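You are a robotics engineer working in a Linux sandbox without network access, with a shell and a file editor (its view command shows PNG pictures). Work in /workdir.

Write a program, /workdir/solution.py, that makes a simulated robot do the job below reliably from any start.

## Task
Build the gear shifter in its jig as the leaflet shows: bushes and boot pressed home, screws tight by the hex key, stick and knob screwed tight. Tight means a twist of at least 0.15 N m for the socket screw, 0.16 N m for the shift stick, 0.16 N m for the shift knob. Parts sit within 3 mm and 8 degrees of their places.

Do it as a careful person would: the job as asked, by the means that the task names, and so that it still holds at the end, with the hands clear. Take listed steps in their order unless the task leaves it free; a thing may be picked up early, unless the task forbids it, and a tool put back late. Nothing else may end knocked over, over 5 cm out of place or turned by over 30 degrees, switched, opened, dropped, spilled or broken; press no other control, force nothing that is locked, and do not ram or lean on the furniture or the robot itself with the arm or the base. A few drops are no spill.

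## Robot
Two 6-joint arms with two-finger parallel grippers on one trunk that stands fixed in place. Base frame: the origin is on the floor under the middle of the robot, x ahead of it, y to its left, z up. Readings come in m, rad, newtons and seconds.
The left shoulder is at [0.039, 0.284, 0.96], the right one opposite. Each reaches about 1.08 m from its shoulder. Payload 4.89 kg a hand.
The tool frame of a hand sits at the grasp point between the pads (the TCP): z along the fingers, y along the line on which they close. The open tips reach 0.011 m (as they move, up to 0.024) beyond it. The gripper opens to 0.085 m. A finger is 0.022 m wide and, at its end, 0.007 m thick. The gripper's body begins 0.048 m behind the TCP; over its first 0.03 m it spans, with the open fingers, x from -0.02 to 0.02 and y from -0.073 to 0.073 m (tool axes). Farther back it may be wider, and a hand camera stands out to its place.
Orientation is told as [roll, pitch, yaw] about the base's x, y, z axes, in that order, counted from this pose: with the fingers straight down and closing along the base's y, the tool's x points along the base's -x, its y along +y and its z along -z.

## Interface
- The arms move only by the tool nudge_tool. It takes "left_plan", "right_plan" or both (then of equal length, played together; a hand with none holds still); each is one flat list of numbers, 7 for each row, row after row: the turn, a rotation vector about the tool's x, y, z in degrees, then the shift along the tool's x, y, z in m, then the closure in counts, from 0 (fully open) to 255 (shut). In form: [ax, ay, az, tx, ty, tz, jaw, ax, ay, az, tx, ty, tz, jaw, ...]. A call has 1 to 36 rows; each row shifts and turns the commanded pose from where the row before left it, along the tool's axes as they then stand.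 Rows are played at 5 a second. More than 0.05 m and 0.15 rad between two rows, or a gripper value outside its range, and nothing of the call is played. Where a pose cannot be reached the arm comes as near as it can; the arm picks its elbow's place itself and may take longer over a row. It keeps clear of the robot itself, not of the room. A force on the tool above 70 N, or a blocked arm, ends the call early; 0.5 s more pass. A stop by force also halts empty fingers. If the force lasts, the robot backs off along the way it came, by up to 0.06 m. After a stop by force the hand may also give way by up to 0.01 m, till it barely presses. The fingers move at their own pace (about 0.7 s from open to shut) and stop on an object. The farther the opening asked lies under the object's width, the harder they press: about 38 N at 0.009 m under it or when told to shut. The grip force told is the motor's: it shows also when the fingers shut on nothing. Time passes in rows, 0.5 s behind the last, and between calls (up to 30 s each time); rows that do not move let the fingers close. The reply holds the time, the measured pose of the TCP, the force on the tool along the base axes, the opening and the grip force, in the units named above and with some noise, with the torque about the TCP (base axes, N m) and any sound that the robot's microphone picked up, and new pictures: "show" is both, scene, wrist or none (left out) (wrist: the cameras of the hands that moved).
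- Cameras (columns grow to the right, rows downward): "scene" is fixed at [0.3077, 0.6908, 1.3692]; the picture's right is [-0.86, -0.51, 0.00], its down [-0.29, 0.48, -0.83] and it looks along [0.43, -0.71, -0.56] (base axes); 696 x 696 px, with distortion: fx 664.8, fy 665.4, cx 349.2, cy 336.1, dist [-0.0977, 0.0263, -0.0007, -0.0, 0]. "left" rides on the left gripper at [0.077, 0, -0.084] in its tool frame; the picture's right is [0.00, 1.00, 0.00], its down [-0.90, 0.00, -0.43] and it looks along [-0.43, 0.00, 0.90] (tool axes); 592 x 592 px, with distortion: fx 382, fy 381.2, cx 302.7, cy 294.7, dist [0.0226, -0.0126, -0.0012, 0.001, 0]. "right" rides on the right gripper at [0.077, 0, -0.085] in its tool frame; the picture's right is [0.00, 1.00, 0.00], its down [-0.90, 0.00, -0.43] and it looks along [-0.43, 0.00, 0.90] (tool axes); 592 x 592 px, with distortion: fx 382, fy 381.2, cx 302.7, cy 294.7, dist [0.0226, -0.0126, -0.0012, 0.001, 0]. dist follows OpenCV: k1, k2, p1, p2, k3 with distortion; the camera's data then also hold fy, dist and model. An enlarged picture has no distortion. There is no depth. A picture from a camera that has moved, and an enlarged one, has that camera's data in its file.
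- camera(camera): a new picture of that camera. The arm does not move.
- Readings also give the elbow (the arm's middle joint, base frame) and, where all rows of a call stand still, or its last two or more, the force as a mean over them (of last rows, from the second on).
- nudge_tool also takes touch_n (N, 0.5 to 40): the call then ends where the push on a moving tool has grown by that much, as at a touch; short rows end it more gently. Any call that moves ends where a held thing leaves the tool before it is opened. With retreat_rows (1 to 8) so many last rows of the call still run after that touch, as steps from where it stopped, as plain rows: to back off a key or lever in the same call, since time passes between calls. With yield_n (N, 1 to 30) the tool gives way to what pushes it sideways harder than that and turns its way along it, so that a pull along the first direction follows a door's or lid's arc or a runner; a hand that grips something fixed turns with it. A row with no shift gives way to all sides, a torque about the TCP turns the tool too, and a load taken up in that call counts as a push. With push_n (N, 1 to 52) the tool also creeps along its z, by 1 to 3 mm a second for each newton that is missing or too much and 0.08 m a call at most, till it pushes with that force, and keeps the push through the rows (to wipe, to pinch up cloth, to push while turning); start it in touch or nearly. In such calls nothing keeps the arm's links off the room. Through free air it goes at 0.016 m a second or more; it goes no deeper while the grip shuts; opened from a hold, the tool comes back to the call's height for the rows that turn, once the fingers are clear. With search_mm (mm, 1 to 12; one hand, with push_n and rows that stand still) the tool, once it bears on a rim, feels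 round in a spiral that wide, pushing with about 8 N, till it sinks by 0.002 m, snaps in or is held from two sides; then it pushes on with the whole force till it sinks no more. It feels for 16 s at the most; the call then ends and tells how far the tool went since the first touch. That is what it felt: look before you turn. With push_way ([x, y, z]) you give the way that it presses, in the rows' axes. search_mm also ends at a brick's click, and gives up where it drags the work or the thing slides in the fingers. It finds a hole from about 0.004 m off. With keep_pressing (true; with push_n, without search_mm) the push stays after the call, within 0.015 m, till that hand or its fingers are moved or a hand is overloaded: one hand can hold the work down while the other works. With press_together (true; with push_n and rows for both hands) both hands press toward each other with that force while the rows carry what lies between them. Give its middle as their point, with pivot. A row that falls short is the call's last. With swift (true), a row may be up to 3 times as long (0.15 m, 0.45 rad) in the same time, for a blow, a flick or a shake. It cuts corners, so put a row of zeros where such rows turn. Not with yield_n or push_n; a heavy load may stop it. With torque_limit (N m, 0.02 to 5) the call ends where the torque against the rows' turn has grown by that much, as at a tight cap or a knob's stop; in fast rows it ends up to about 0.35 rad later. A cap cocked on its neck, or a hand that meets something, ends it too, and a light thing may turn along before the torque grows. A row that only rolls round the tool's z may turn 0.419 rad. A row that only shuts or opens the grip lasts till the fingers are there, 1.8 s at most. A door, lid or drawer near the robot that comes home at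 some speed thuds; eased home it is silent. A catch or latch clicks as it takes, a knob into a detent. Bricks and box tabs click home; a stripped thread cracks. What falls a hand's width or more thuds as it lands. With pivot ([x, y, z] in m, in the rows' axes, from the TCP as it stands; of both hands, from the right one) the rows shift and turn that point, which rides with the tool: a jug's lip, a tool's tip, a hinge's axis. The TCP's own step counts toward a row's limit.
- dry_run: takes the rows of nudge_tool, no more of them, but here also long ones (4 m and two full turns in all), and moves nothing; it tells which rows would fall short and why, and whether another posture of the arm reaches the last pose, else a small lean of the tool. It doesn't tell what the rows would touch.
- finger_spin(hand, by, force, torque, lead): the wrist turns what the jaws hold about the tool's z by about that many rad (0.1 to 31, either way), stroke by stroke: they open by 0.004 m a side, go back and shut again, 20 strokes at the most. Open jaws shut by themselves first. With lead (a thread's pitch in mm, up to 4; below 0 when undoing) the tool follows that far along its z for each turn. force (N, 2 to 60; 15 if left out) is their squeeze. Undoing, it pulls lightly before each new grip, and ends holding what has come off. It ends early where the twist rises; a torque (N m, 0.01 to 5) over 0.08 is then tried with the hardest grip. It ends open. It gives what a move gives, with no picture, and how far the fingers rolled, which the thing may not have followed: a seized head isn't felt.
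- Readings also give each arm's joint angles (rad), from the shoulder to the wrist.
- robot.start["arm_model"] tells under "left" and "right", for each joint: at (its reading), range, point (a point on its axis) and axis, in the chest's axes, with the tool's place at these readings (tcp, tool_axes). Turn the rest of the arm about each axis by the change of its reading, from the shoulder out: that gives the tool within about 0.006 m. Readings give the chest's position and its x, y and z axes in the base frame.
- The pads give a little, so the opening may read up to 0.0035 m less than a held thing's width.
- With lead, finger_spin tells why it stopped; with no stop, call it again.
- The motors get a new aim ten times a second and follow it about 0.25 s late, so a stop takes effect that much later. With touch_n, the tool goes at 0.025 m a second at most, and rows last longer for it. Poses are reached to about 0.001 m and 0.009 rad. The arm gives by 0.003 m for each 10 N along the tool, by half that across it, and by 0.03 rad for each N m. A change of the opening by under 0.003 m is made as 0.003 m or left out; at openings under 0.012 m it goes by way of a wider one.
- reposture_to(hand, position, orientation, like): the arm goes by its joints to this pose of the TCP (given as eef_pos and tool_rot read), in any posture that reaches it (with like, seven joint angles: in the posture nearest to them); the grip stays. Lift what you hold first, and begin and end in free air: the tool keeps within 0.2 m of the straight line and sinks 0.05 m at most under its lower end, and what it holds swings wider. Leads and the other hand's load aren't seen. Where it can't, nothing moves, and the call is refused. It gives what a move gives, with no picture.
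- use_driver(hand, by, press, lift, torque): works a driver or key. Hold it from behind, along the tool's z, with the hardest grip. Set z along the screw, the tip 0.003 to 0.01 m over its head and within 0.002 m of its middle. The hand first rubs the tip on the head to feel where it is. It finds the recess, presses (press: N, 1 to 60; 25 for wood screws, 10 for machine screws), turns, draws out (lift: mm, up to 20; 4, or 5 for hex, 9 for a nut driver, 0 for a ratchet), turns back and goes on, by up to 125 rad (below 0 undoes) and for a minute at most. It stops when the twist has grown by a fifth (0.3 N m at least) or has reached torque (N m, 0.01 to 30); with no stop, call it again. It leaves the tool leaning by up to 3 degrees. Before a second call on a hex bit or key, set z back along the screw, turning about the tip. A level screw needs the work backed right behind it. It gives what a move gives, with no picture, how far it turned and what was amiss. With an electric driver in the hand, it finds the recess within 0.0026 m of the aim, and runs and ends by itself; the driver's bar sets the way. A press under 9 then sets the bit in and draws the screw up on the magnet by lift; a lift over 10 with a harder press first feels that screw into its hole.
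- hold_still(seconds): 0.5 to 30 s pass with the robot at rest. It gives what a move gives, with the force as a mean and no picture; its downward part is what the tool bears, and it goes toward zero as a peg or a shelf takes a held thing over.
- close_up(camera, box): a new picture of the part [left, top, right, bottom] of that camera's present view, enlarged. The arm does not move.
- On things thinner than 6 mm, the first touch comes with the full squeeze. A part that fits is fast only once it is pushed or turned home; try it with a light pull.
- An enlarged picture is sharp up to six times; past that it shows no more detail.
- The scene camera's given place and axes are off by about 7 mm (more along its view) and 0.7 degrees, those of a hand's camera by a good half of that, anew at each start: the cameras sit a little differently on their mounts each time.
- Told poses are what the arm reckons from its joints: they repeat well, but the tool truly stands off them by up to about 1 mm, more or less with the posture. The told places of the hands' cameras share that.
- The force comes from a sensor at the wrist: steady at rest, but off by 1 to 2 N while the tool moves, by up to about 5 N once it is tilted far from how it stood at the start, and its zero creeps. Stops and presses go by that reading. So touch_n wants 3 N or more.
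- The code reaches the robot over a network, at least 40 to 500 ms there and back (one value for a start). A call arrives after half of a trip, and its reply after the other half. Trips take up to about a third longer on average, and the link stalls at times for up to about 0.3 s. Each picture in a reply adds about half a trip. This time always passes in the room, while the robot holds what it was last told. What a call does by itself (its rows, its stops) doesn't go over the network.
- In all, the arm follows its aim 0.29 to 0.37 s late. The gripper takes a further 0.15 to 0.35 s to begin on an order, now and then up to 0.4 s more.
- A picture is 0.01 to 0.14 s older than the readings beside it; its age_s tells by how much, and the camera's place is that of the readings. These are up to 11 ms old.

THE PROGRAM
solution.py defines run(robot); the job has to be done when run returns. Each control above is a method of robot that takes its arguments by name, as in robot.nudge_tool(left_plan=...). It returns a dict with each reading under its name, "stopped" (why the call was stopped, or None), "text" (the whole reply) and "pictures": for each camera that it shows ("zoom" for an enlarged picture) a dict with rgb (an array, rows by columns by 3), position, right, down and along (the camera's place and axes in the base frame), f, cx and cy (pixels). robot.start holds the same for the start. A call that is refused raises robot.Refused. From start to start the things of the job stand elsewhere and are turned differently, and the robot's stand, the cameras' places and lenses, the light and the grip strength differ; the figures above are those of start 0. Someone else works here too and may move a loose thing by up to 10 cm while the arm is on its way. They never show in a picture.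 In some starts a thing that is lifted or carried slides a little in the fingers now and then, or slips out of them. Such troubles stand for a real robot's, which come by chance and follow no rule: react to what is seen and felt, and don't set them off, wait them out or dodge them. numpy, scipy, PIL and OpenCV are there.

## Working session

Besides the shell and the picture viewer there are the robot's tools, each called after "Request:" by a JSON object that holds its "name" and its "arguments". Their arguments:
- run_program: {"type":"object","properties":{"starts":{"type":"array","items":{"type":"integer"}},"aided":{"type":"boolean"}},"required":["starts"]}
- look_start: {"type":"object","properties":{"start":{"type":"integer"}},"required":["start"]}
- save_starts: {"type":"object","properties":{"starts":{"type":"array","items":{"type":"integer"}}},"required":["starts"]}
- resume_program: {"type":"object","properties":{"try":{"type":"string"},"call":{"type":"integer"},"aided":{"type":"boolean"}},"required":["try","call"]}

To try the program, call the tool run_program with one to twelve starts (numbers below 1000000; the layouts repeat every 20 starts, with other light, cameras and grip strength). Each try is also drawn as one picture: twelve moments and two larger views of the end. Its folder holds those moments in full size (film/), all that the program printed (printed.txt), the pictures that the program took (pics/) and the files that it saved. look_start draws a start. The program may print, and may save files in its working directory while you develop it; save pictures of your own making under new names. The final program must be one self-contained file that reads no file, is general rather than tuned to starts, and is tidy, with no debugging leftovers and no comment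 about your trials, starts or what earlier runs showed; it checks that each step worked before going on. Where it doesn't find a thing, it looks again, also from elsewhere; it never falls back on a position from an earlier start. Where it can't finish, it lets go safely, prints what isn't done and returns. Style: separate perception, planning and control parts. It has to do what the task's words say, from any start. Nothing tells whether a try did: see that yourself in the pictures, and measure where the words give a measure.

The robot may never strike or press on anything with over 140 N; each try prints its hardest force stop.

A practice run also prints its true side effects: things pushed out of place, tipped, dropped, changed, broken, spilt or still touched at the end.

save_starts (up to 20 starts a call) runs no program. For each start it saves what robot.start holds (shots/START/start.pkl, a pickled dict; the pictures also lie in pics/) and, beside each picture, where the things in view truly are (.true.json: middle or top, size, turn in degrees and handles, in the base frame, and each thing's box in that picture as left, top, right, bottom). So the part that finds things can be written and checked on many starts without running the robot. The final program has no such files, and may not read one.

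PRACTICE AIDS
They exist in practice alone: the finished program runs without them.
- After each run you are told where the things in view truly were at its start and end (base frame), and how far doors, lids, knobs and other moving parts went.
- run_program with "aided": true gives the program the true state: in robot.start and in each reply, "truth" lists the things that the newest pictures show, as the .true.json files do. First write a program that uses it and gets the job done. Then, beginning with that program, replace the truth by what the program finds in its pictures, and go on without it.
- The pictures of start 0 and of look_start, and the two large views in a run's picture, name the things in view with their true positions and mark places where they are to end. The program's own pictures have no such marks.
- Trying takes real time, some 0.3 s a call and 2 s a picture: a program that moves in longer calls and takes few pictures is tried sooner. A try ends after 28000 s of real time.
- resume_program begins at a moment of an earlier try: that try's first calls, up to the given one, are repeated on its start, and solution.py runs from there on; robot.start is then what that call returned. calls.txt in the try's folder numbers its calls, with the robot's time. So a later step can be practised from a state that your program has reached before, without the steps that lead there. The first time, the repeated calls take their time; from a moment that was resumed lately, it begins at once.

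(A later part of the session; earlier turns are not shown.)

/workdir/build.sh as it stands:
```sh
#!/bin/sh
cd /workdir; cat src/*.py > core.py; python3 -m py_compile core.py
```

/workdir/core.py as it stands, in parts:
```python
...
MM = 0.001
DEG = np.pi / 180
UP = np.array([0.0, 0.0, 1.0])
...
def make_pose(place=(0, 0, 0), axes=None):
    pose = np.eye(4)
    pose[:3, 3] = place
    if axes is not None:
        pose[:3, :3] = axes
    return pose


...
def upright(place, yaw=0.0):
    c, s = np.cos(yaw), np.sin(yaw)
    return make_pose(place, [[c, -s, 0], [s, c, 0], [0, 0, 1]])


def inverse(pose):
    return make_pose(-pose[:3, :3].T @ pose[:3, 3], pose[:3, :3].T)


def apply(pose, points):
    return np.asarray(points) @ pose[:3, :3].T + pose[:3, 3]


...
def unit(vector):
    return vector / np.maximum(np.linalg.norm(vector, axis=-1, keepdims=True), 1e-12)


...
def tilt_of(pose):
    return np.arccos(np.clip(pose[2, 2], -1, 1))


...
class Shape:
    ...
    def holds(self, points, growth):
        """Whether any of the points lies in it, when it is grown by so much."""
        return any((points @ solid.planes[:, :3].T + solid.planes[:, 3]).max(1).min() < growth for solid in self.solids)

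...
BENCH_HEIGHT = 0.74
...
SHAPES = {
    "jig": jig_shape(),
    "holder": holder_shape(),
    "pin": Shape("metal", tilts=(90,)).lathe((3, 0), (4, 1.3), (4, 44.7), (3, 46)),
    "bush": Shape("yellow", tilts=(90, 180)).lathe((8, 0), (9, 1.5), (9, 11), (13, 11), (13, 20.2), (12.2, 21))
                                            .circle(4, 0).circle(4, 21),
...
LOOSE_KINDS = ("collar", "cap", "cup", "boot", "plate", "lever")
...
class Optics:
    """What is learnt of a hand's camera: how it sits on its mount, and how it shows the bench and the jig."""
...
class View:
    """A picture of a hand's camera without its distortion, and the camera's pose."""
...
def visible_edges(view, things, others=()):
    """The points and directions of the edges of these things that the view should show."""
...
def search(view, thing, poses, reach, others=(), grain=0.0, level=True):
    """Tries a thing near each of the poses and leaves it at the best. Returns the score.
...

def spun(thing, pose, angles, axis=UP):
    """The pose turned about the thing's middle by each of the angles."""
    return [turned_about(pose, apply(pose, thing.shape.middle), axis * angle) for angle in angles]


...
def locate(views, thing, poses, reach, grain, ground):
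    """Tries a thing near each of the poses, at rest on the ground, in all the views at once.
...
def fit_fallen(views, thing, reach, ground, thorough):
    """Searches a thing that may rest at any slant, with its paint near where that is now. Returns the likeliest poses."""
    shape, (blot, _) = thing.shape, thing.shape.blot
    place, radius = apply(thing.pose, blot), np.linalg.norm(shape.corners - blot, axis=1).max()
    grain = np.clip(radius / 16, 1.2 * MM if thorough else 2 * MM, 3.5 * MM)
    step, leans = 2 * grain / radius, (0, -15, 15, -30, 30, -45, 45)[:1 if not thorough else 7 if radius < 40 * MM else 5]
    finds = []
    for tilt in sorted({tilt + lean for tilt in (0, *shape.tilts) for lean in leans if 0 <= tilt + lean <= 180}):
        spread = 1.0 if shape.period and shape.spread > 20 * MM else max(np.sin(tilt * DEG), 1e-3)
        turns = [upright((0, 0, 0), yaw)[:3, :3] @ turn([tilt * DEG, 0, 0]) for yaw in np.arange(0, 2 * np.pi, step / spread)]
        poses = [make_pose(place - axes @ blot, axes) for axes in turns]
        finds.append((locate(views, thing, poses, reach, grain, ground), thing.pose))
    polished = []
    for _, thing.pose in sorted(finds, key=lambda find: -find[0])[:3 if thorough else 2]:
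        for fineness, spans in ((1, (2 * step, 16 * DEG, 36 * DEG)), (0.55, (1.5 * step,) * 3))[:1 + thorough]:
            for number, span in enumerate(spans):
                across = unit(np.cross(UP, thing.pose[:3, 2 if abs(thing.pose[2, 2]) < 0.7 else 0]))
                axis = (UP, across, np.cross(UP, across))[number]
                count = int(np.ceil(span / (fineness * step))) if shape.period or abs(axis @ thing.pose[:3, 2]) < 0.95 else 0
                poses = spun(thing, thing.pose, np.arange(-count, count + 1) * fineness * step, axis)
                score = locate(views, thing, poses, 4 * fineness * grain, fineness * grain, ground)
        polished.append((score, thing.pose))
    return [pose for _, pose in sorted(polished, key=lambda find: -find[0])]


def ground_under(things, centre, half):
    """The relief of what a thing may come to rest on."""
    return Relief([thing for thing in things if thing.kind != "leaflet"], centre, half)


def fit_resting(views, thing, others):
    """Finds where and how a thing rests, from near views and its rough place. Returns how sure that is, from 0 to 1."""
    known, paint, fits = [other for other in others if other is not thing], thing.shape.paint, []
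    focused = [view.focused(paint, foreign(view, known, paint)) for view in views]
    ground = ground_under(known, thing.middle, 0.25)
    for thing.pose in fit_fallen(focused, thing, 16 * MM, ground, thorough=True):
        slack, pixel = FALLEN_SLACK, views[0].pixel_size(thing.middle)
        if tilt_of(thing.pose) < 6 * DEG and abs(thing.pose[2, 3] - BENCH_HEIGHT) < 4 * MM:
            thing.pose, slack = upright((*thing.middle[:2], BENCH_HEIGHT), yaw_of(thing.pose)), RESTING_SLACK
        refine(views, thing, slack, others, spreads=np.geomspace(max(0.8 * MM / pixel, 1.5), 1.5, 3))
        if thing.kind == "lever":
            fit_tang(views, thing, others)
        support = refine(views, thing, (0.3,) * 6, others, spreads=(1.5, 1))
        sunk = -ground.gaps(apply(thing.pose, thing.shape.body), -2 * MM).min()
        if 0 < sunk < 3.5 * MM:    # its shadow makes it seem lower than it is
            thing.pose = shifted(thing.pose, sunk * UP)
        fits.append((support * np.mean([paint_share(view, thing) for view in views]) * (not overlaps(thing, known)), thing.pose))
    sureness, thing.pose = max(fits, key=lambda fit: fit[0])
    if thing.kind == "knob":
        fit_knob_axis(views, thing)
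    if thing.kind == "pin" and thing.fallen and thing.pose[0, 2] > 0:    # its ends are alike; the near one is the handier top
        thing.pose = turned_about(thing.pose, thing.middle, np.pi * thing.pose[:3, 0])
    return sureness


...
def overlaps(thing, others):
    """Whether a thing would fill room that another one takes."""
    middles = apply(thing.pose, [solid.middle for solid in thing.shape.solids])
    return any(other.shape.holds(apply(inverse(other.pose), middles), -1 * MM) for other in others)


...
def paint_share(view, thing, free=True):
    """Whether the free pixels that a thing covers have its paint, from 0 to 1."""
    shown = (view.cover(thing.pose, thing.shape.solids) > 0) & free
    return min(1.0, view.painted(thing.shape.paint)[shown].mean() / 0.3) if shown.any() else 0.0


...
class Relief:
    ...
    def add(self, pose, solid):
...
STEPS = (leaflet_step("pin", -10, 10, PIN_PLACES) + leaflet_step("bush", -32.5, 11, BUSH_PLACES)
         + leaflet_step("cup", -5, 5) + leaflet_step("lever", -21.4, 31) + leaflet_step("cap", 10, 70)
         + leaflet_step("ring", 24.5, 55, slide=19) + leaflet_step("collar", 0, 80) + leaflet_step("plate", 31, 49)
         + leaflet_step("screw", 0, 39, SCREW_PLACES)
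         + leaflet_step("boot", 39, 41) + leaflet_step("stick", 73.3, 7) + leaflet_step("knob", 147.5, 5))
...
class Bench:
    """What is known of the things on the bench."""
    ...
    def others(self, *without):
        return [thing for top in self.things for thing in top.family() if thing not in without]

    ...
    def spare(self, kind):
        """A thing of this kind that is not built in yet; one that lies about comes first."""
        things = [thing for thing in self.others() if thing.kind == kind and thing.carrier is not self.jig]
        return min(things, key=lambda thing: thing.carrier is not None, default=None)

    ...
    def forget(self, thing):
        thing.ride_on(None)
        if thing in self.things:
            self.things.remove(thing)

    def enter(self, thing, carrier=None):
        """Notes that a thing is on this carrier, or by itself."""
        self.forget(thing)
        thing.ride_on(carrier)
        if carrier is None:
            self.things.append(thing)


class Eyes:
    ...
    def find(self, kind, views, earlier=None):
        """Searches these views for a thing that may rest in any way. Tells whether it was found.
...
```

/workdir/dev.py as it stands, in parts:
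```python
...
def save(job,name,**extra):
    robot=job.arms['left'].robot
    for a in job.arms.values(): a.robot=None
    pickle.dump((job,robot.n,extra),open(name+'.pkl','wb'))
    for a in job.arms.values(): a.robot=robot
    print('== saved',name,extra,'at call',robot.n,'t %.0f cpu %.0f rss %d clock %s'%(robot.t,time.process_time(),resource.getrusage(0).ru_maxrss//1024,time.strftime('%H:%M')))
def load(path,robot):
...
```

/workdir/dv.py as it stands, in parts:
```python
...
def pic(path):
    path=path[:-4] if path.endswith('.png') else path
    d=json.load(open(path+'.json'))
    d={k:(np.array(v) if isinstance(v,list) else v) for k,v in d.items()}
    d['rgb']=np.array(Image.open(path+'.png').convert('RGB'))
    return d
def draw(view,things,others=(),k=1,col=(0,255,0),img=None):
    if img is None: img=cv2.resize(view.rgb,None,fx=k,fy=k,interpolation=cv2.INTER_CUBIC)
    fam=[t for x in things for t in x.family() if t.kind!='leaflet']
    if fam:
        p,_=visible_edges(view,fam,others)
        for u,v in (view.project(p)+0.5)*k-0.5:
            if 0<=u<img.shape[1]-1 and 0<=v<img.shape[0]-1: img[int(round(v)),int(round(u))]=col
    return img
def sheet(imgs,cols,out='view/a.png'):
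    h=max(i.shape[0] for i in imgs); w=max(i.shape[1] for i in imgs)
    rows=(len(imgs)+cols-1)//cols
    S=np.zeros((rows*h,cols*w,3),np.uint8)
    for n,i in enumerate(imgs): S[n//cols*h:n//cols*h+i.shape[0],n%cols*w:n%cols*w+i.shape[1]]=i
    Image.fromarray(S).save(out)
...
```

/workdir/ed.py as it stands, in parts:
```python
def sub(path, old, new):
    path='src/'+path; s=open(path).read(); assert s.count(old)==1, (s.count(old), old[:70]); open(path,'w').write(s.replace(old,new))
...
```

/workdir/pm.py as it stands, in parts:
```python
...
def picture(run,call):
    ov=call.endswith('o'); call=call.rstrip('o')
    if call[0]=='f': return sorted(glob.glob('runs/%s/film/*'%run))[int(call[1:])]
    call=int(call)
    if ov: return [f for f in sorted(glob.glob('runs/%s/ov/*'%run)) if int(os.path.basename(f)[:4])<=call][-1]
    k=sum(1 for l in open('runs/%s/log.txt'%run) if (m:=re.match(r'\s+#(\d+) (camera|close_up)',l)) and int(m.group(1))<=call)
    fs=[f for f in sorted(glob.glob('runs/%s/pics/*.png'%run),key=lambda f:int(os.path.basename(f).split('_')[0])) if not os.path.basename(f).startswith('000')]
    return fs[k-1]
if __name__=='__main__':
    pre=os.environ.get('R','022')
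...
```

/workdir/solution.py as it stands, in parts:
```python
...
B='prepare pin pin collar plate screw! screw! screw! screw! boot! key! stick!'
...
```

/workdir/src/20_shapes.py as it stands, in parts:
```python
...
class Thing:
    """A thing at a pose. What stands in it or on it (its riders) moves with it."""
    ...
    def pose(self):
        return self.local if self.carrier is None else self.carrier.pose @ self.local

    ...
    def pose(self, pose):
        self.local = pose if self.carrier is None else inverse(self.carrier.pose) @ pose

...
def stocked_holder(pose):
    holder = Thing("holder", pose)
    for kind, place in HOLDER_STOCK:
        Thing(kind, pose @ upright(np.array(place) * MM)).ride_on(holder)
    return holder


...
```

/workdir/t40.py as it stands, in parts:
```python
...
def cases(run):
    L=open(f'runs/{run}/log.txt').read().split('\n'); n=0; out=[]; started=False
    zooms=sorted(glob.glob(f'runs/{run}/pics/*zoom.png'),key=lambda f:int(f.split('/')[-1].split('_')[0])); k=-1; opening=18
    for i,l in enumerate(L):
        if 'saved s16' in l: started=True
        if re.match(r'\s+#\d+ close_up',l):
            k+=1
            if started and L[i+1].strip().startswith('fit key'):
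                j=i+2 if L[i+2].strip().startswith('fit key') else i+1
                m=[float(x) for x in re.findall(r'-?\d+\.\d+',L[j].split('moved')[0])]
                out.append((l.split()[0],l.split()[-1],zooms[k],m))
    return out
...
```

```bash
cd /workdir; cat > replay.py <<'EOF'
"""parses a droptest log into test cases with the known state at that moment"""
from dv import *
import re, ast, sys, copy
class Stub:
    def __setstate__(s,d): s.__dict__.update(d if isinstance(d,dict) else {})
class U(pickle.Unpickler):
    def find_class(s,m,n):
        if m=='core' and n in('Eyes','Builder','Shape','Solid','View','Zero'): return Stub
        if m=='core' and n=='Grip': return lambda *a: None
        return super().find_class(m,n)
def cases(run):
    job,_,_=U(open(f'runs/{run}/s24.pkl','rb')).load()
    optics={}
    for s,a in job.arms.items():
        o=optics[s]=Optics(); o.__dict__.update(a.optics.__dict__)
    b=Bench(); b.jig=Thing('jig',optics['right'].jig_pose); b.holder=stocked_holder(job.bench.holder.pose)
    b.things=[Thing('leaflet',t.pose) for t in job.bench.things if t.kind=='leaflet']+[b.jig,b.holder]
    fs=[f for f in sorted(glob.glob('runs/%s/pics/*.png'%run),key=lambda f:int(os.path.basename(f).split('_')[0])) if not os.path.basename(f).startswith('000')]
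    L=open(f'runs/{run}/log.txt').read().split('\n'); k=0; pics=[]; out=[]; survey=True; cands=[]; count={}; opening=.0851; hand=None; cur=None; first=None; places={}
    def snap(kind=None):
        things=[Thing(t.kind,t.pose) for t in b.others() if not(t.kind==kind and t.carrier is None and t.kind in LOOSE_KINDS)]
        for t,o in zip(things,[t for t in b.others() if not(t.kind==kind and t.carrier is None and t.kind in LOOSE_KINDS)]): t.moved=np.linalg.norm(o.middle-places.get(o,0))>4*MM
        return things
    for i,l in enumerate(L):
        if m:=re.match(r'\s+#(\d+) t[\d.]+ ([LR]) .*-> \[([^\]]*)\].* o([\d.]+) g',l): opening=float(m[4])*MM; hand=np.array(m[3].split(),float)
        if m:=re.match(r'\s+#(\d+) (camera|close_up) (\w+)',l):
            pics.append((int(m[1]),m[2],m[3],fs[k],opening,hand)); k+=1
            if len(pics)==4: first=pics[:4]
        T=[ast.literal_eval(x[x.index('{'):]) for x in itertools.takewhile(lambda x:'TRUTH' in x,L[i+1:])]
        if m:=re.match(r'\s+> detect (\w+) (\w+) (.*)',l):
            cands=[np.array(re.search(r'\[(.*)\]',c)[1].split(),float)*MM for c in ast.literal_eval(m[3])]
            if survey and T and m[1] in LOOSE_KINDS and not b.spare(m[1]):
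                t=T[0]; c=np.array(t['centre'])*MM
                if t['tilt']<20: b.enter(Thing(m[1],upright((*c[:2],BENCH_HEIGHT),t['yaw']*DEG)))
            if m[2]=='True' and not survey:
                vs=list(itertools.takewhile(lambda p:p[1]=='camera',pics[::-1]))[::-1]
                vs=vs[-4:] if vs and vs[-1][5][2]>1100 else vs[-2:]
                if vs: out.append(dict(run=run,what='find',kind=m[1],call=vs[-1][0],pics=vs,first=first,truth=T,known=snap(m[1]),optics=optics,old=m[3]))
        if m:=re.match(r'\s+> fit_resting (\w+) ([\d.]+) mid \[(.*)\] tilt (\d+)',l):
            mid=np.array(m[3].split(),float)*MM
            near=[c for c in cands if np.linalg.norm(c-mid)<0.035]
            out.append(dict(run=run,what='fit',kind=m[1],call=pics[-1][0],pics=pics[-3:],truth=T,known=snap(m[1]),optics=optics,old=(float(m[2]),mid,int(m[4])),rough=near[0] if near else mid+np.array([4,-3,2])*MM))
            if cur=='prepare' and float(m[2])>.35 and b.spare(m[1]): b.spare(m[1]).pose=upright((*mid[:2],BENCH_HEIGHT),T[0]['yaw']*DEG if T else 0)
        if m:=re.match(r'TASK (\w+)',l):
            if survey: places={t:t.middle for t in b.others()}
            survey=False; cur=m[1]; count[cur]=count.get(cur,-1)+1
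            if cur!='prepare' and b.spare(cur): taken=b.spare(cur); was=taken.pose; b.forget(taken)
        if (m:=re.match(r'RESULT (\w+) .*OK',l)) and cur!='prepare':
            if cur in('key','stick','knob'): taken.pose=was; b.enter(taken,b.holder)
            else: taken.pose=b.jig.pose@[s for s in STEPS if s.kind==cur][count[cur]].seat; b.enter(taken,b.jig)
    return out
def views_of(c,key='pics'): return [View(pic(p[3]),c['optics'][p[2]],p[4]) for p in c[key]]
def all_cases(pre='022'): return [c for r in sorted(glob.glob(f'runs/{pre}_start*')) for c in cases(os.path.basename(r))]
if __name__=='__main__':
    A=all_cases(); print(len(A))
    import collections
    print(collections.Counter((c['what'],c['kind']) for c in A))
    print([(c['run'][9:],c['call'],c['kind']) for c in A if c['what']=='find' and len(c['pics'])==4 and np.abs(c['pics'][0][5]-c['first'][0][5]).max()<5])
EOF
./build.sh; python replay.py
cat > t50.py <<'EOF'
from replay import *
import multiprocessing as mp
def one(c):
    views=views_of(c); th=Thing(c['kind'],make_pose(c['rough']-SHAPES[c['kind']].middle))
    t0=time.process_time(); s=fit_resting(views,th,c['known']+[th]); t0=time.process_time()-t0
    T=min(c['truth'],key=lambda t:np.linalg.norm(np.array(t['centre'])*MM-th.middle),default=None)
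    real=T is not None and np.linalg.norm(np.array(T['centre'])*MM-c['old'][1])<0.03
    tilt=tilt_of(th.pose)/DEG
    if os.environ.get('DRAW'): sheet([cv2.resize(draw(v,[th],c['known']),(400,400)) for v in views],3,'/tmp/f_%s_%d.png'%(c['run'][9:],c['call']))
    if not real: return '%s:%d %s FALSE old %.2f new %.2f %.0fs'%(c['run'][9:],c['call'],c['kind'],c['old'][0],s,t0)
    e=lambda m:' '.join('%.0f'%x for x in m/MM-T['centre'])
    return '%s:%d %s tilt %d | old %.2f (%s) %d | new %.2f (%s) %.0f  %.0fs'%(c['run'][9:],c['call'],c['kind'],T['tilt'],c['old'][0],e(c['old'][1]),c['old'][2],s,e(th.middle),tilt,t0)
if __name__=='__main__':
    A=[c for c in all_cases(os.environ.get('R','022')) if c['what']=='fit']; seen=set(); B=[]
    for c in A:
        key=(c['run'],c['kind'],tuple((c['old'][1]*100).round()))
        name='%s:%d'%(c['run'][9:],c['call'])
        if (key not in seen and (len(sys.argv)<2 or c['kind'] in sys.argv[1:])) or name in sys.argv[1:]: B.append(c)
        seen.add(key)
    with mp.Pool(2) as p:
        for r in p.imap(one,B): print(r,flush=True)
EOF
```

```text
Traceback (most recent call last):
  File "/workdir/replay.py", line 55, in <module>
    A=all_cases(); print(len(A))
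  File "/workdir/replay.py", line 53, in all_cases
    def all_cases(pre='022'): return [c for r in sorted(glob.glob(f'runs/{pre}_start*')) for c in cases(os.path.basename(r))]
                                                                                                  ~~~~~^^^^^^^^^^^^^^^^^^^^^
  File "/workdir/replay.py", line 12, in cases
    job,_,_=U(open(f'runs/{run}/s24.pkl','rb')).load()
            ~~~~~~~~~~~~~~~~~~~~~~~~~~~~~~~~~~~~~~~~^^
_pickle.UnpicklingError: NEWOBJ class argument must be a type, not function
```

```bash
cd /workdir; sed -i "s/        if m=='core' and n=='Grip': return lambda \*a: None/        if m=='core' and n=='Grip': return Tup/; s/^class U(pickle.Unpickler):/class Tup:\n    def __new__(c,*a): return object.__new__(c)\nclass U(pickle.Unpickler):/" replay.py; python replay.py && time python t50.py
```

```text
351
Counter({('fit', 'screw'): 69, ('fit', 'pin'): 60, ('fit', 'knob'): 36, ('find', 'key'): 24, ('fit', 'bush'): 23, ('find', 'screw'): 22, ('fit', 'lever'): 20, ('fit', 'stick'): 14, ('fit', 'boot'): 13, ('find', 'knob'): 13, ('fit', 'key'): 10, ('find', 'pin'): 8, ('fit', 'collar'): 6, ('fit', 'plate'): 6, ('find', 'bush'): 5, ('find', 'stick'): 5, ('fit', 'cup'): 4, ('find', 'lever'): 3, ('fit', 'cap'): 3, ('fit', 'ring'): 3, ('find', 'ring'): 2, ('find', 'collar'): 1, ('find', 'boot'): 1})
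[('11', 107, 'knob'), ('11', 249, 'key'), ('12', 105, 'key'), ('12', 287, 'knob'), ('18', 446, 'key'), ('2', 147, 'bush'), ('4', 86, 'key'), ('4', 213, 'stick'), ('7', 396, 'screw')]
10:35 lever tilt 0 | old 0.73 (-1 0 1) 0 | new 0.73 (-1 0 1) 0  4s
10:55 cup tilt 0 | old 0.75 (-1 -0 -0) 0 | new 0.75 (-1 -0 -0) 0  2s
10:88 lever tilt 96 | old 0.77 (-1 -2 -2) 96 | new 0.77 (-1 -2 0) 96  4s
10:107 lever tilt 96 | old 0.68 (-2 -2 -1) 96 | new 0.68 (-2 -2 0) 96  4s
10:144 cap tilt 0 | old 0.63 (-0 1 1) 0 | new 0.65 (-0 1 1) 0  3s
10:177 ring tilt 0 | old 0.59 (-1 -2 0) 1 | new 0.60 (-1 -2 0) 1  1s
10:219 collar tilt 180 | old 0.76 (-0 -2 0) 1 | new 0.76 (-0 -2 0) 1  3s
10:254 plate tilt 0 | old 0.76 (-1 0 -6) 180 | new 0.76 (-1 1 0) 0  3s
10:297 boot tilt 180 | old 0.65 (-1 0 -0) 179 | new 0.66 (-1 -0 -0) 179  4s
10:316 boot tilt 180 | old 0.62 (-1 -2 0) 180 | new 0.61 (-1 -2 0) 180  4s
10:334 boot tilt 180 | old 0.51 (-0 -3 -1) 179 | new 0.51 (-0 -3 -0) 179  4s
10:352 boot FALSE old 0.01 new 0.25 4s
10:363 boot tilt 0 | old 0.58 (-1 -2 0) 0 | new 0.59 (-1 -2 1) 0  4s
10:404 screw FALSE old 0.17 new 0.36 3s
10:411 screw FALSE old 0.37 new 0.44 3s
10:429 screw tilt 103 | old 0.62 (-1 -2 -1) 104 | new 0.62 (-1 -2 0) 104  3s
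10:447 screw tilt 86 | old 0.66 (-1 -2 -0) 85 | new 0.69 (-1 -2 1) 86  3s
10:486 screw tilt 0 | old 0.00 (-2 -2 19) 9 | new 0.31 (-1 1 32) 171  3s
10:493 screw tilt 0 | old 0.21 (-4 -3 29) 8 | new 0.28 (3 8 31) 156  3s
10:500 screw FALSE old 0.00 new 0.31 3s
10:516 screw FALSE old 0.13 new 0.24 3s
10:522 screw FALSE old 0.15 new 0.21 3s
10:529 screw FALSE old 0.14 new 0.09 3s
10:536 screw FALSE old 0.11 new 0.12 3s
11:38 lever tilt 0 | old 0.64 (-0 -1 -0) 0 | new 0.63 (-0 -1 1) 0  4s
11:69 knob FALSE old 0.26 new 0.21 3s
11:76 knob FALSE old 0.27 new 0.20 3s
11:83 knob FALSE old 0.00 new 0.12 3s
11:126 knob FALSE old 0.00 new 0.18 3s
11:133 knob FALSE old 0.00 new 0.13 3s
11:164 knob FALSE old 0.00 new 0.14 3s
11:177 knob FALSE old 0.28 new 0.25 3s
11:191 knob FALSE old 0.19 new 0.19 3s
11:213 stick tilt 0 | old 0.69 (-0 -1 -1) 0 | new 0.69 (-0 -1 0) 0  3s
11:338 bush tilt 0 | old 0.45 (-1 0 -1) 0 | new 0.46 (-1 0 -1) 0  3s
11:372 pin tilt 90 | old 0.62 (-1 -0 -3) 96 | new 0.62 (-1 -0 -2) 94  3s
11:414 bush tilt 0 | old 0.44 (-1 -0 -0) 0 | new 0.45 (-1 -0 -0) 0  3s
11:446 pin tilt 90 | old 0.49 (0 1 2) 76 | new 0.69 (-1 -0 0) 89  3s
12:38 lever tilt 0 | old 0.57 (-1 -1 1) 0 | new 0.57 (-1 -1 1) 0  4s
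12:57 key FALSE old 0.13 new 0.08 7s
12:88 key FALSE old 0.06 new 0.08 7s
12:142 key FALSE old 0.08 new 0.16 7s
12:149 key FALSE old 0.10 new 0.05 7s
12:170 stick tilt 0 | old 0.58 (-1 -1 -0) 0 | new 0.59 (-1 -1 0) 0  3s
12:202 knob FALSE old 0.71 new 0.70 3s
12:251 knob FALSE old 0.00 new 0.08 3s
12:258 knob FALSE old 0.18 new 0.13 3s
12:265 knob FALSE old 0.20 new 0.18 3s
12:271 knob FALSE old 0.00 new 0.18 3s
12:278 knob FALSE old 0.21 new 0.21 3s
12:293 knob FALSE old 0.00 new 0.10 3s
12:314 knob FALSE old 0.00 new 0.07 3s
12:328 knob FALSE old 0.19 new 0.17 3s
12:334 knob FALSE old 0.20 new 0.19 3s
12:355 knob FALSE old 0.10 new 0.09 3s
12:362 knob FALSE old 0.29 new 0.15 3s
12:369 knob FALSE old 0.15 new 0.12 3s
12:375 knob FALSE old 0.15 new 0.12 3s
12:416 knob FALSE old 0.21 new 0.21 3s
12:422 knob FALSE old 0.19 new 0.12 3s
12:448 pin FALSE old 0.56 new 0.34 3s
12:476 pin FALSE old 0.21 new 0.22 3s
12:482 pin FALSE old 0.00 new 0.23 3s
12:488 pin FALSE old 0.00 new 0.07 3s
12:494 pin FALSE old 0.30 new 0.40 3s
12:529 pin FALSE old 0.32 new 0.43 3s
12:535 pin FALSE old 0.00 new 0.37 3s
15:37 lever FALSE old 0.31 new 0.39 5s
15:44 lever tilt 96 | old 0.63 (-1 -1 -1) 98 | new 0.63 (-1 -1 1) 97  5s
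15:64 pin FALSE old 0.00 new 0.26 3s
15:71 pin tilt 90 | old 0.54 (2 -1 -3) 97 | new 0.45 (3 2 0) 91  3s
15:119 bush tilt 0 | old 0.59 (-1 -1 -0) 0 | new 0.59 (-1 -1 0) 0  3s
15:203 bush tilt 154 | old 0.46 (1 -1 -1) 154 | new 0.47 (1 -1 -0) 154  3s
15:215 bush FALSE old 0.00 new 0.00 3s
15:237 bush tilt 115 | old 0.67 (1 -0 -0) 115 | new 0.68 (1 -0 -1) 115  3s
15:249 bush FALSE old 0.00 new 0.00 3s
15:283 bush FALSE old 0.00 new 0.00 3s
15:305 cup tilt 0 | old 0.69 (-0 -1 -1) 0 | new 0.69 (-0 -1 -0) 0  3s
15:339 lever FALSE old 0.32 new 0.64 5s
15:346 lever tilt 96 | old 0.58 (1 -1 -3) 100 | new 0.70 (1 -1 -0) 96  5s
15:365 collar tilt 0 | old 0.82 (0 -0 -1) 0 | new 0.82 (-0 -0 -0) 0  3s
15:389 lever tilt 96 | old 0.68 (1 -1 -1) 97 | new 0.59 (1 -1 0) 97  5s
15:422 cap tilt 0 | old 0.68 (-0 -1 -0) 0 | new 0.68 (-0 -1 1) 0  3s
15:455 ring tilt 0 | old 0.73 (1 -0 -0) 0 | new 0.74 (1 -0 -0) 0  1s
15:488 collar tilt 0 | old 0.82 (0 -0 -1) 0 | new 0.82 (-0 -0 -0) 0  3s
18:38 lever tilt 0 | old 0.67 (-2 1 0) 0 | new 0.67 (-2 1 1) 0  5s
18:112 screw tilt 6 | old 0.70 (-1 0 -1) 6 | new 0.55 (1 1 -1) 6  3s
18:145 screw FALSE old 0.10 new 0.11 4s
18:152 screw FALSE old 0.19 new 0.64 3s
18:168 screw FALSE old 0.11 new 0.17 3s
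18:175 screw FALSE old 0.00 new 0.27 3s
18:181 screw tilt 85 | old 0.65 (-1 1 -1) 85 | new 0.64 (-1 1 1) 85  3s
18:193 screw FALSE old 0.00 new 0.00 3s
18:231 screw tilt 85 | old 0.00 (-12 17 -16) 26 | new 0.58 (-2 0 -2) 82  3s
18:264 screw FALSE old 0.00 new 0.34 3s
18:284 screw tilt 86 | old 0.65 (-1 0 -1) 85 | new 0.64 (-1 0 0) 85  3s
18:303 screw tilt 86 | old 0.67 (-1 1 -1) 84 | new 0.68 (-1 1 1) 85  3s
18:370 boot tilt 0 | old 0.68 (0 1 0) 0 | new 0.68 (0 1 1) 0  5s
18:404 key FALSE old 0.27 new 0.14 7s
18:504 stick FALSE old 0.23 new 0.71 3s
18:510 stick tilt 0 | old 0.67 (-1 0 -1) 0 | new 0.68 (-1 0 -0) 0  3s
2:38 lever tilt 0 | old 0.71 (-0 1 0) 0 | new 0.72 (-0 1 1) 0  5s
2:57 pin tilt 71 | old 0.76 (0 0 -1) 71 | new 0.68 (0 1 -0) 71  3s
2:95 bush tilt 57 | old 0.28 (1 0 1) 90 | new 0.71 (-0 -0 -1) 57  3s
2:215 pin FALSE old 0.20 new 0.24 3s
2:222 pin tilt 90 | old 0.56 (-0 1 -3) 91 | new 0.60 (1 1 -0) 93  3s
2:253 pin tilt 90 | old 0.54 (-0 1 -6) 86 | new 0.68 (-1 1 0) 90  3s
2:299 bush tilt 151 | old 0.62 (-1 0 -1) 151 | new 0.62 (-1 0 0) 151  3s
2:311 bush FALSE old 0.00 new 0.00 3s
2:379 bush FALSE old 0.00 new 0.00 3s
2:399 cup tilt 0 | old 0.65 (-0 1 -1) 0 | new 0.65 (-0 1 -0) 0  3s
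2:446 cup tilt 0 | old 0.77 (0 0 -2) 0 | new 0.76 (0 1 -0) 0  3s
2:511 lever tilt 0 | old 0.70 (-1 1 0) 0 | new 0.70 (-1 1 1) 0  4s
3:37 lever tilt 0 | old 0.65 (1 -0 1) 1 | new 0.66 (1 -1 1) 1  4s
3:84 collar tilt 0 | old 0.73 (0 -0 -1) 0 | new 0.73 (0 -0 -0) 0  3s
3:113 collar tilt 0 | old 0.76 (1 -1 -1) 0 | new 0.76 (1 -1 -0) 0  3s
3:159 screw tilt 85 | old 0.52 (2 -1 0) 83 | new 0.51 (2 -1 2) 83  3s
3:199 screw tilt 1 | old 0.69 (1 -1 1) 1 | new 0.69 (1 -1 1) 1  3s
3:234 screw tilt 86 | old 0.00 (9 2 11) 34 | new 0.64 (1 -1 1) 85  3s
3:241 screw tilt 86 | old 0.44 (7 -0 4) 104 | new 0.65 (2 -1 1) 85  3s
3:272 screw tilt 86 | old 0.67 (2 -1 1) 86 | new 0.66 (2 -1 1) 86  3s
3:290 screw tilt 86 | old 0.66 (1 -1 0) 85 | new 0.69 (1 -1 1) 86  3s
3:353 screw tilt 86 | old 0.60 (2 -1 0) 85 | new 0.61 (2 -1 1) 85  3s
3:387 screw tilt 85 | old 0.66 (2 -1 1) 85 | new 0.67 (2 -1 2) 85  3s
3:406 screw tilt 86 | old 0.56 (1 -1 -3) 86 | new 0.58 (1 -1 1) 84  3s
4:38 lever tilt 0 | old 0.66 (-1 -1 0) 0 | new 0.66 (-1 -1 1) 0  4s
4:132 stick tilt 95 | old 0.66 (-0 -1 -1) 94 | new 0.66 (-1 -1 0) 94  3s
4:151 stick tilt 95 | old 0.57 (-2 -1 -2) 97 | new 0.65 (-1 -1 0) 94  3s
4:203 stick tilt 76 | old 0.29 (14 10 -8) 47 | new 0.59 (-1 -1 -0) 76  3s
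4:219 stick FALSE old 0.11 new 0.12 3s
4:225 stick FALSE old 0.16 new 0.60 3s
4:232 stick FALSE old 0.39 new 0.41 3s
4:261 stick tilt 76 | old 0.26 (20 4 -1) 67 | new 0.61 (-1 -1 -0) 77  3s
4:277 stick tilt 76 | old 0.39 (2 6 4) 102 | new 0.62 (-1 -1 -1) 77  3s
4:315 stick tilt 23 | old 0.67 (-1 -0 -0) 23 | new 0.68 (-1 -0 -0) 23  3s
4:361 stick tilt 0 | old 0.68 (-1 -0 -1) 0 | new 0.67 (-1 -0 0) 0  3s
4:380 knob FALSE old 0.74 new 0.75 3s
4:428 knob FALSE old 0.52 new 0.51 3s
4:450 knob FALSE old 0.69 new 0.70 3s
5:38 lever tilt 0 | old 0.66 (-1 1 -0) 0 | new 0.66 (-1 1 1) 0  4s
5:63 pin FALSE old 0.30 new 0.25 3s
5:70 pin FALSE old 0.23 new 0.24 3s
5:77 pin FALSE old 0.00 new 0.25 3s
5:84 pin FALSE old 0.25 new 0.30 3s
5:91 pin FALSE old 0.00 new 0.22 3s
5:106 pin FALSE old 0.17 new 0.21 3s
5:113 pin FALSE old 0.00 new 0.24 3s
5:120 pin FALSE old 0.20 new 0.20 3s
5:146 pin FALSE old 0.24 new 0.23 3s
5:153 pin FALSE old 0.24 new 0.22 3s
5:160 pin FALSE old 0.20 new 0.25 3s
5:167 pin FALSE old 0.23 new 0.23 3s
5:174 pin FALSE old 0.13 new 0.14 3s
5:190 pin FALSE old 0.22 new 0.19 3s
5:197 pin FALSE old 0.19 new 0.19 3s
5:204 pin FALSE old 0.19 new 0.30 3s
5:211 pin FALSE old 0.19 new 0.24 3s
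5:251 pin FALSE old 0.23 new 0.30 3s
5:258 pin FALSE old 0.13 new 0.15 3s
5:264 pin FALSE old 0.16 new 0.15 3s
5:281 pin FALSE old 0.20 new 0.27 3s
5:287 pin FALSE old 0.30 new 0.00 3s
5:294 pin FALSE old 0.24 new 0.34 3s
5:300 pin FALSE old 0.26 new 0.17 3s
5:307 pin FALSE old 0.32 new 0.27 3s
5:328 bush tilt 90 | old 0.68 (-0 1 -1) 90 | new 0.67 (-0 1 -0) 90  4s
5:346 bush tilt 0 | old 0.58 (0 0 -0) 0 | new 0.58 (1 0 1) 0  3s
5:380 pin tilt 90 | old 0.28 (7 -17 -19) 30 | new 0.65 (-1 2 -1) 90  3s
5:387 pin FALSE old 0.14 new 0.22 3s
5:393 pin FALSE old 0.20 new 0.19 3s
5:400 pin FALSE old 0.22 new 0.25 3s
5:407 pin tilt 81 | old 0.36 (-9 8 27) 144 | new 0.38 (0 3 7) 105  3s
5:431 pin FALSE old 0.27 new 0.20 3s
5:445 pin FALSE old 0.11 new 0.13 3s
5:452 pin FALSE old 0.21 new 0.15 3s
5:468 pin tilt 90 | old 0.23 (8 -27 1) 98 | new 0.22 (22 -53 11) 152  3s
5:475 pin FALSE old 0.22 new 0.23 3s
5:482 pin tilt 90 | old 0.48 (-0 4 -2) 112 | new 0.67 (-1 2 -1) 90  3s
5:512 pin FALSE old 0.16 new 0.23 3s
5:519 pin FALSE old 0.19 new 0.27 3s
6:37 lever tilt 0 | old 0.70 (-0 1 1) 0 | new 0.70 (-0 1 1) 0  5s
6:55 boot tilt 0 | old 0.78 (-0 0 1) 0 | new 0.79 (-0 0 1) 0  5s
6:91 lever tilt 68 | old 0.57 (-0 4 -5) 75 | new 0.72 (0 1 0) 68  5s
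6:165 lever tilt 0 | old 0.67 (0 0 1) 0 | new 0.67 (0 0 1) 0  5s
6:207 cap tilt 0 | old 0.80 (0 0 1) 0 | new 0.81 (-0 0 1) 0  3s
6:240 ring tilt 19 | old 0.73 (-2 -0 -0) 18 | new 0.74 (-2 -0 0) 18  1s
6:273 collar tilt 0 | old 0.88 (0 0 -0) 0 | new 0.88 (0 0 -0) 0  3s
6:315 plate tilt 12 | old 0.76 (0 -1 -7) 168 | new 0.76 (0 -1 -3) 168  4s
6:327 plate FALSE old 0.31 new 0.76 4s
6:360 plate tilt 12 | old 0.28 (12 16 -2) 161 | new 0.77 (0 -1 -4) 168  3s
6:381 plate tilt 12 | old 0.75 (0 0 -0) 12 | new 0.75 (0 0 -0) 12  4s
6:413 boot tilt 180 | old 0.70 (0 0 -0) 180 | new 0.72 (0 0 -0) 180  5s
6:431 boot tilt 126 | old 0.17 (15 -16 3) 14 | new 0.73 (0 0 1) 126  5s
6:443 boot tilt 126 | old 0.62 (0 0 -0) 126 | new 0.62 (1 0 1) 126  5s
6:461 boot tilt 0 | old 0.70 (-0 0 0) 0 | new 0.70 (-0 0 1) 0  5s
6:501 boot FALSE old 0.25 new 0.15 5s
6:508 boot FALSE old 0.10 new 0.19 5s
6:538 screw tilt 86 | old 0.50 (-2 0 -2) 88 | new 0.65 (-2 -0 0) 85  3s
6:550 screw tilt 86 | old 0.62 (-2 0 -2) 80 | new 0.71 (-2 0 0) 85  4s
6:568 screw tilt 86 | old 0.53 (-2 0 -2) 82 | new 0.68 (-2 1 1) 85  3s
7:38 lever tilt 0 | old 0.62 (-0 -1 1) 0 | new 0.62 (-0 -1 1) 0  5s
7:112 screw FALSE old 0.11 new 0.20 4s
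7:119 screw tilt 76 | old 0.54 (0 -1 -1) 76 | new 0.55 (0 -1 0) 75  4s
7:131 screw tilt 86 | old 0.48 (0 -1 -0) 86 | new 0.34 (1 2 3) 92  4s
7:167 screw tilt 86 | old 0.67 (0 -1 -0) 85 | new 0.67 (0 -1 1) 86  3s
7:195 screw tilt 86 | old 0.67 (-0 -2 -1) 85 | new 0.67 (-0 -1 1) 85  3s
7:228 screw tilt 86 | old 0.62 (0 -2 -1) 84 | new 0.61 (0 -2 1) 85  4s
7:246 screw tilt 86 | old 0.65 (-0 -2 -1) 85 | new 0.65 (-0 -2 1) 85  3s
7:278 screw FALSE old 0.04 new 0.16 4s
7:295 screw FALSE old 0.09 new 0.14 4s
7:302 screw FALSE old 0.01 new 0.02 4s
7:322 screw FALSE old 0.00 new 0.17 4s
7:338 screw tilt 47 | old 0.29 (5 1 3) 64 | new 0.00 (-0 -1 -0) 47  4s
7:345 screw FALSE old 0.07 new 0.14 4s
7:351 screw FALSE old 0.00 new 0.02 3s
7:358 screw tilt 47 | old 0.00 (-4 -22 -9) 18 | new 0.45 (1 -0 2) 54  4s
7:379 screw FALSE old 0.03 new 0.19 3s
7:386 screw FALSE old 0.11 new 0.17 4s
7:402 screw FALSE old 0.09 new 0.17 4s
7:426 screw FALSE old 0.09 new 0.13 4s
7:433 screw FALSE old 0.00 new 0.17 4s
7:450 screw FALSE old 0.11 new 0.08 4s
7:457 screw tilt 47 | old 0.00 (4 -18 -10) 13 | new 0.46 (-1 1 2) 55  4s
7:464 screw FALSE old 0.10 new 0.41 4s
real	6m21.172s
user	12m31.996s
sys	0m3.125s
```

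```bash
cd /workdir
DRAW=1 python t50.py 6:315 7:131 7:338 7:358 15:71 18:112 10:411 12:529 15:37 4:232; python montage.py /tmp/m.png 1 1200 /tmp/f_6_315.png /tmp/f_7_131.png /tmp/f_7_338.png /tmp/f_15_71.png 2>&1 | tail -1; cat montage.py
```

```text
10:411 screw FALSE old 0.37 new 0.44 4s
12:529 pin FALSE old 0.32 new 0.43 4s
15:37 lever FALSE old 0.31 new 0.39 6s
15:71 pin tilt 90 | old 0.54 (2 -1 -3) 97 | new 0.45 (3 2 0) 91  3s
18:112 screw tilt 6 | old 0.70 (-1 0 -1) 6 | new 0.55 (1 1 -1) 6  4s
4:232 stick FALSE old 0.39 new 0.41 3s
6:315 plate tilt 12 | old 0.76 (0 -1 -7) 168 | new 0.76 (0 -1 -3) 168  4s
7:131 screw tilt 86 | old 0.48 (0 -1 -0) 86 | new 0.34 (1 2 3) 92  4s
7:338 screw tilt 47 | old 0.29 (5 1 3) 64 | new 0.00 (-0 -1 -0) 47  4s
7:358 screw tilt 47 | old 0.00 (-4 -22 -9) 18 | new 0.45 (1 -0 2) 54  4s
import sys,glob
from PIL import Image, ImageDraw
# usage: montage.py out cols size files...
out,cols,size=sys.argv[1],int(sys.argv[2]),int(sys.argv[3]); fs=sys.argv[4:]
rows=(len(fs)+cols-1)//cols
im=Image.new('RGB',(cols*size,rows*size))
for i,f in enumerate(fs):
    a=Image.open(f).convert('RGB'); a.thumbnail((size,size),Image.LANCZOS)
    if max(a.size)<size: k=size/max(a.size); a=a.resize((int(a.size[0]*k),int(a.size[1]*k)),Image.LANCZOS)
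    ImageDraw.Draw(a).text((3,3),f.split('/')[-1],fill=(255,0,255))
    im.paste(a,((i%cols)*size,(i//cols)*size))
im.save(out)
```

```bash
cd /workdir; cat > vs.py <<'EOF'
import sys,numpy as np
from PIL import Image
Image.fromarray(np.vstack([np.array(Image.open('/tmp/f_%s.png'%a.replace(':','_'))) for a in sys.argv[1:]])).save('/tmp/m.png')
EOF
python vs.py 6:315 7:131 15:71 10:411
```

```text
(no output)
```

View /tmp/m.png

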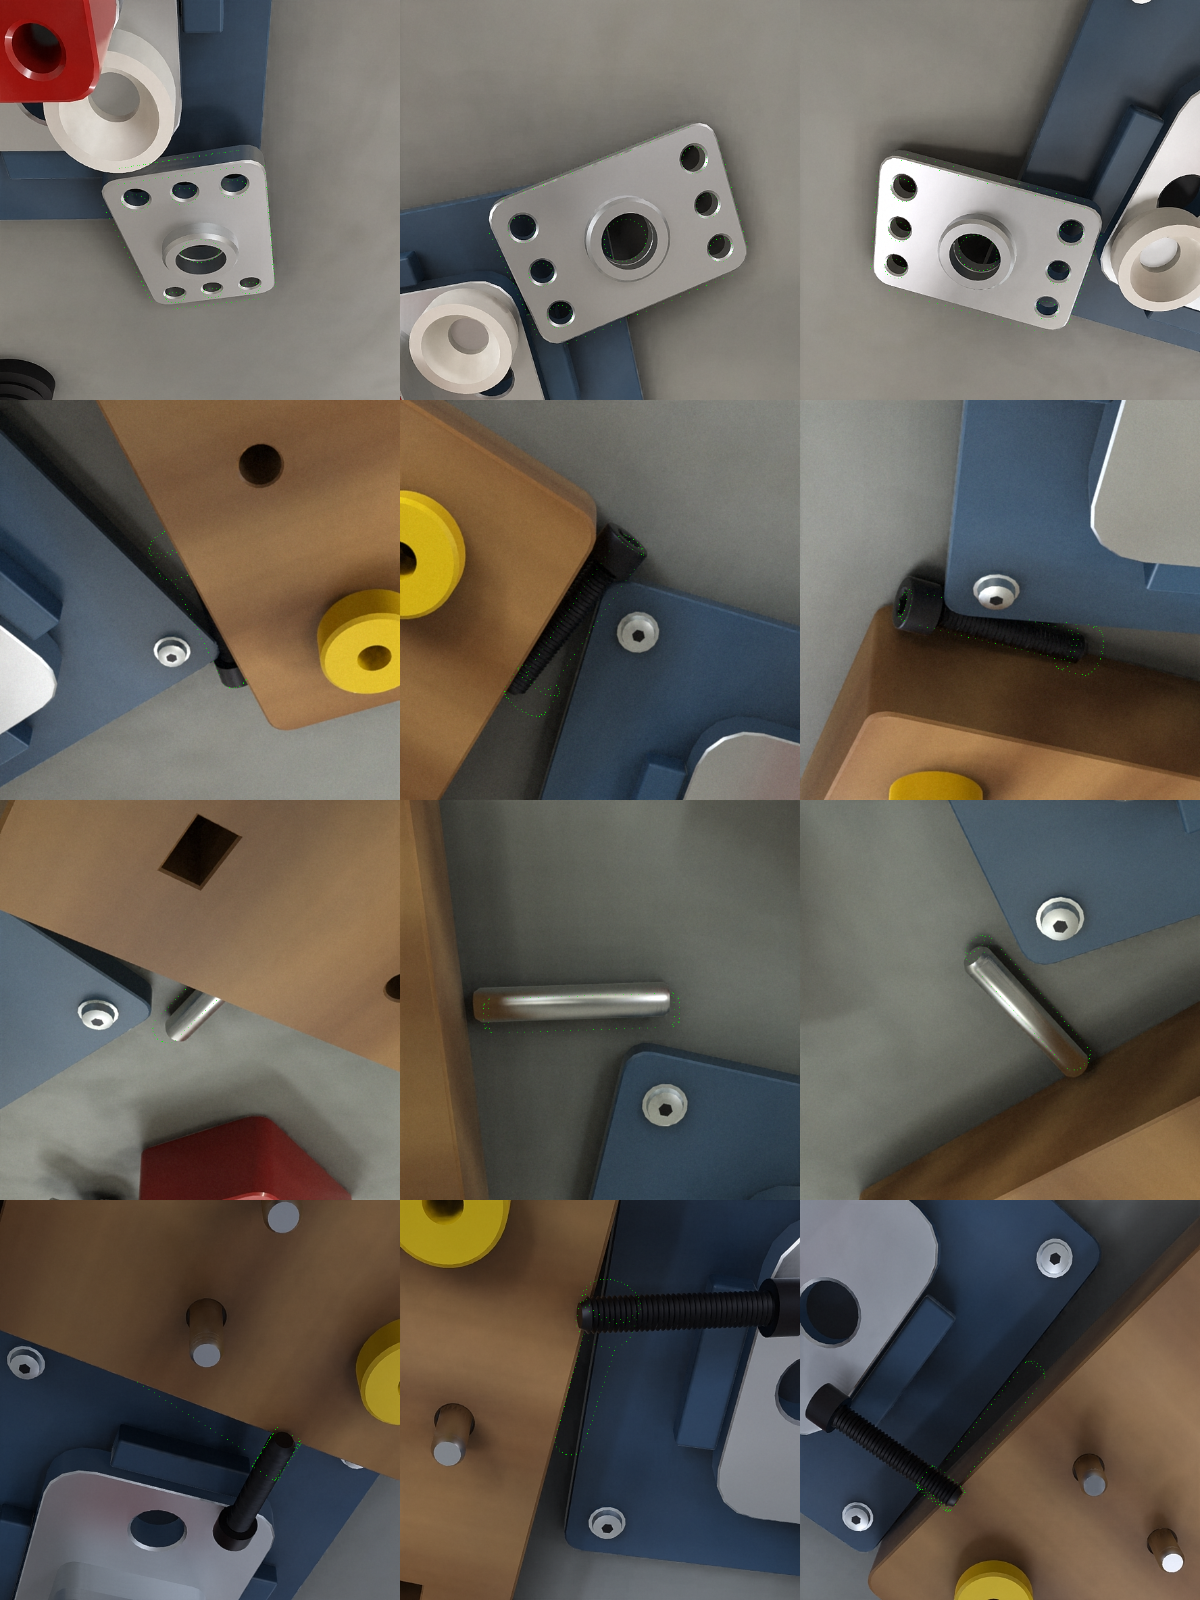

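```bash
cd /workdir; cat > /tmp/e3.py <<'EOF'
from ed import *
span(P,'''    polished = []
    for _, thing.pose in sorted(finds''','''def ground_under''','''
    def polished(pose):
        thing.pose = pose
        for fineness, spans in ((1, (2 * step, 16 * DEG, 36 * DEG)), (0.55, (1.5 * step,) * 3))[:1 + thorough]:
            for number, span in enumerate(spans):
                across = unit(np.cross(UP, thing.pose[:3, 2 if abs(thing.pose[2, 2]) < 0.7 else 0]))
                axis = (UP, across, np.cross(UP, across))[number]
                count = int(np.ceil(span / (fineness * step))) if shape.period or abs(axis @ thing.pose[:3, 2]) < 0.95 else 0
                poses = spun(thing, thing.pose, np.arange(-count, count + 1) * fineness * step, axis)
                score = locate(views, thing, poses, 4 * fineness * grain, fineness * grain, ground)
        return score, thing.pose

    poses = best_first(map(polished, best_first(finds)[:3 if thorough else 2]))
    if thorough:
        poses.append(polished(*spun(thing, poses[0], [np.pi], poses[0][:3, 0]))[1])    # the best one, end for end
    return poses


''')
sub(P,'''def spun(thing''','''def best_first(finds):
    """What was found, from pairs of a score and a find."""
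    return [find for _, find in sorted(finds, key=lambda pair: -pair[0])]


def spun(thing''')
sub(P,'''        fits.append((support * np.mean([paint_share(view, thing) for view in views]) * (not overlaps(thing, known)), thing.pose))
    sureness, thing.pose = max(fits, key=lambda fit: fit[0])
''','''        sureness = support * np.mean([paint_share(view, thing) for view in views]) * (not overlaps(thing, known))
        edges = sum(len(visible_edges(view, [thing], others)[0]) for view in views)
        fits.append((sureness * edges ** 0.25, (sureness, thing.pose)))
    sureness, thing.pose = best_first(fits)[0]
''')
sub(P,'''    middles = apply(thing.pose, [solid.middle for solid in thing.shape.solids])
    return any(other.shape.holds(apply(inverse(other.pose), middles), -1 * MM) for other in others)''','''    middles = apply(thing.pose, [solid.middle for solid in thing.shape.solids if solid.radius > 5 * MM])
    return any(other.shape.holds(apply(inverse(other.pose), middles), -1 * MM) for other in others)''')
EOF
cat ed.py; python /tmp/e3.py 2>&1 | tail -3 || true; PYTHONPATH=. python /tmp/e3.py 2>&1 | tail -3; ./build.sh; grep -n "def polished" -B8 -A18 core.py | head -50
```

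```text
def sub(path, old, new):
    path='src/'+path; s=open(path).read(); assert s.count(old)==1, (s.count(old), old[:70]); open(path,'w').write(s.replace(old,new))
def span(path, start, end, new):
    path='src/'+path; s=open(path).read(); assert s.count(start)==1, (s.count(start), start); a=s.index(start); b=s.index(end,a+1) if end else len(s)
    open(path,'w').write(s[:a]+new+s[b:])
G,S,P,L,K,J='10_geometry.py','20_shapes.py','30_perception.py','40_planning.py','50_control.py','60_job.py'
    path='src/'+path; s=open(path).read(); assert s.count(start)==1, (s.count(start), start); a=s.index(start); b=s.index(end,a+1) if end else len(s)
                                                  ^^^^^^^^^^^^^^^^^
AssertionError: (0, '    polished = []\n    for _, thing.pose in sorted(finds')
811-    step, leans = 2 * grain / radius, (0, -15, 15, -30, 30, -45, 45)[:1 if not thorough else 7 if radius < 40 * MM else 5]
812-    finds = []
813-    for tilt in sorted({tilt + lean for tilt in (0, *shape.tilts) for lean in leans if 0 <= tilt + lean <= 180}):
814-        spread = 1.0 if shape.period and shape.spread > 20 * MM else max(np.sin(tilt * DEG), 1e-3)
815-        turns = [upright((0, 0, 0), yaw)[:3, :3] @ turn([tilt * DEG, 0, 0]) for yaw in np.arange(0, 2 * np.pi, step / spread)]
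816-        poses = [make_pose(place - axes @ blot, axes) for axes in turns]
817-        finds.append((locate(views, thing, poses, reach, grain, ground), thing.pose))
818-
819:    def polished(pose):
820-        thing.pose = pose
821-        for fineness, spans in ((1, (2 * step, 16 * DEG, 36 * DEG)), (0.55, (1.5 * step,) * 3))[:1 + thorough]:
822-            for number, span in enumerate(spans):
823-                across = unit(np.cross(UP, thing.pose[:3, 2 if abs(thing.pose[2, 2]) < 0.7 else 0]))
824-                axis = (UP, across, np.cross(UP, across))[number]
825-                count = int(np.ceil(span / (fineness * step))) if shape.period or abs(axis @ thing.pose[:3, 2]) < 0.95 else 0
826-                poses = spun(thing, thing.pose, np.arange(-count, count + 1) * fineness * step, axis)
827-                score = locate(views, thing, poses, 4 * fineness * grain, fineness * grain, ground)
828-        return score, thing.pose
829-
830-    poses = best_first(map(polished, best_first(finds)[:3 if thorough else 2]))
831-    if thorough:
832-        poses.append(polished(*spun(thing, poses[0], [np.pi], poses[0][:3, 0]))[1])    # the best one, end for end
833-    return poses
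834-
835-
836-def ground_under(things, centre, half):
837-    """The relief of what a thing may come to rest on."""
```

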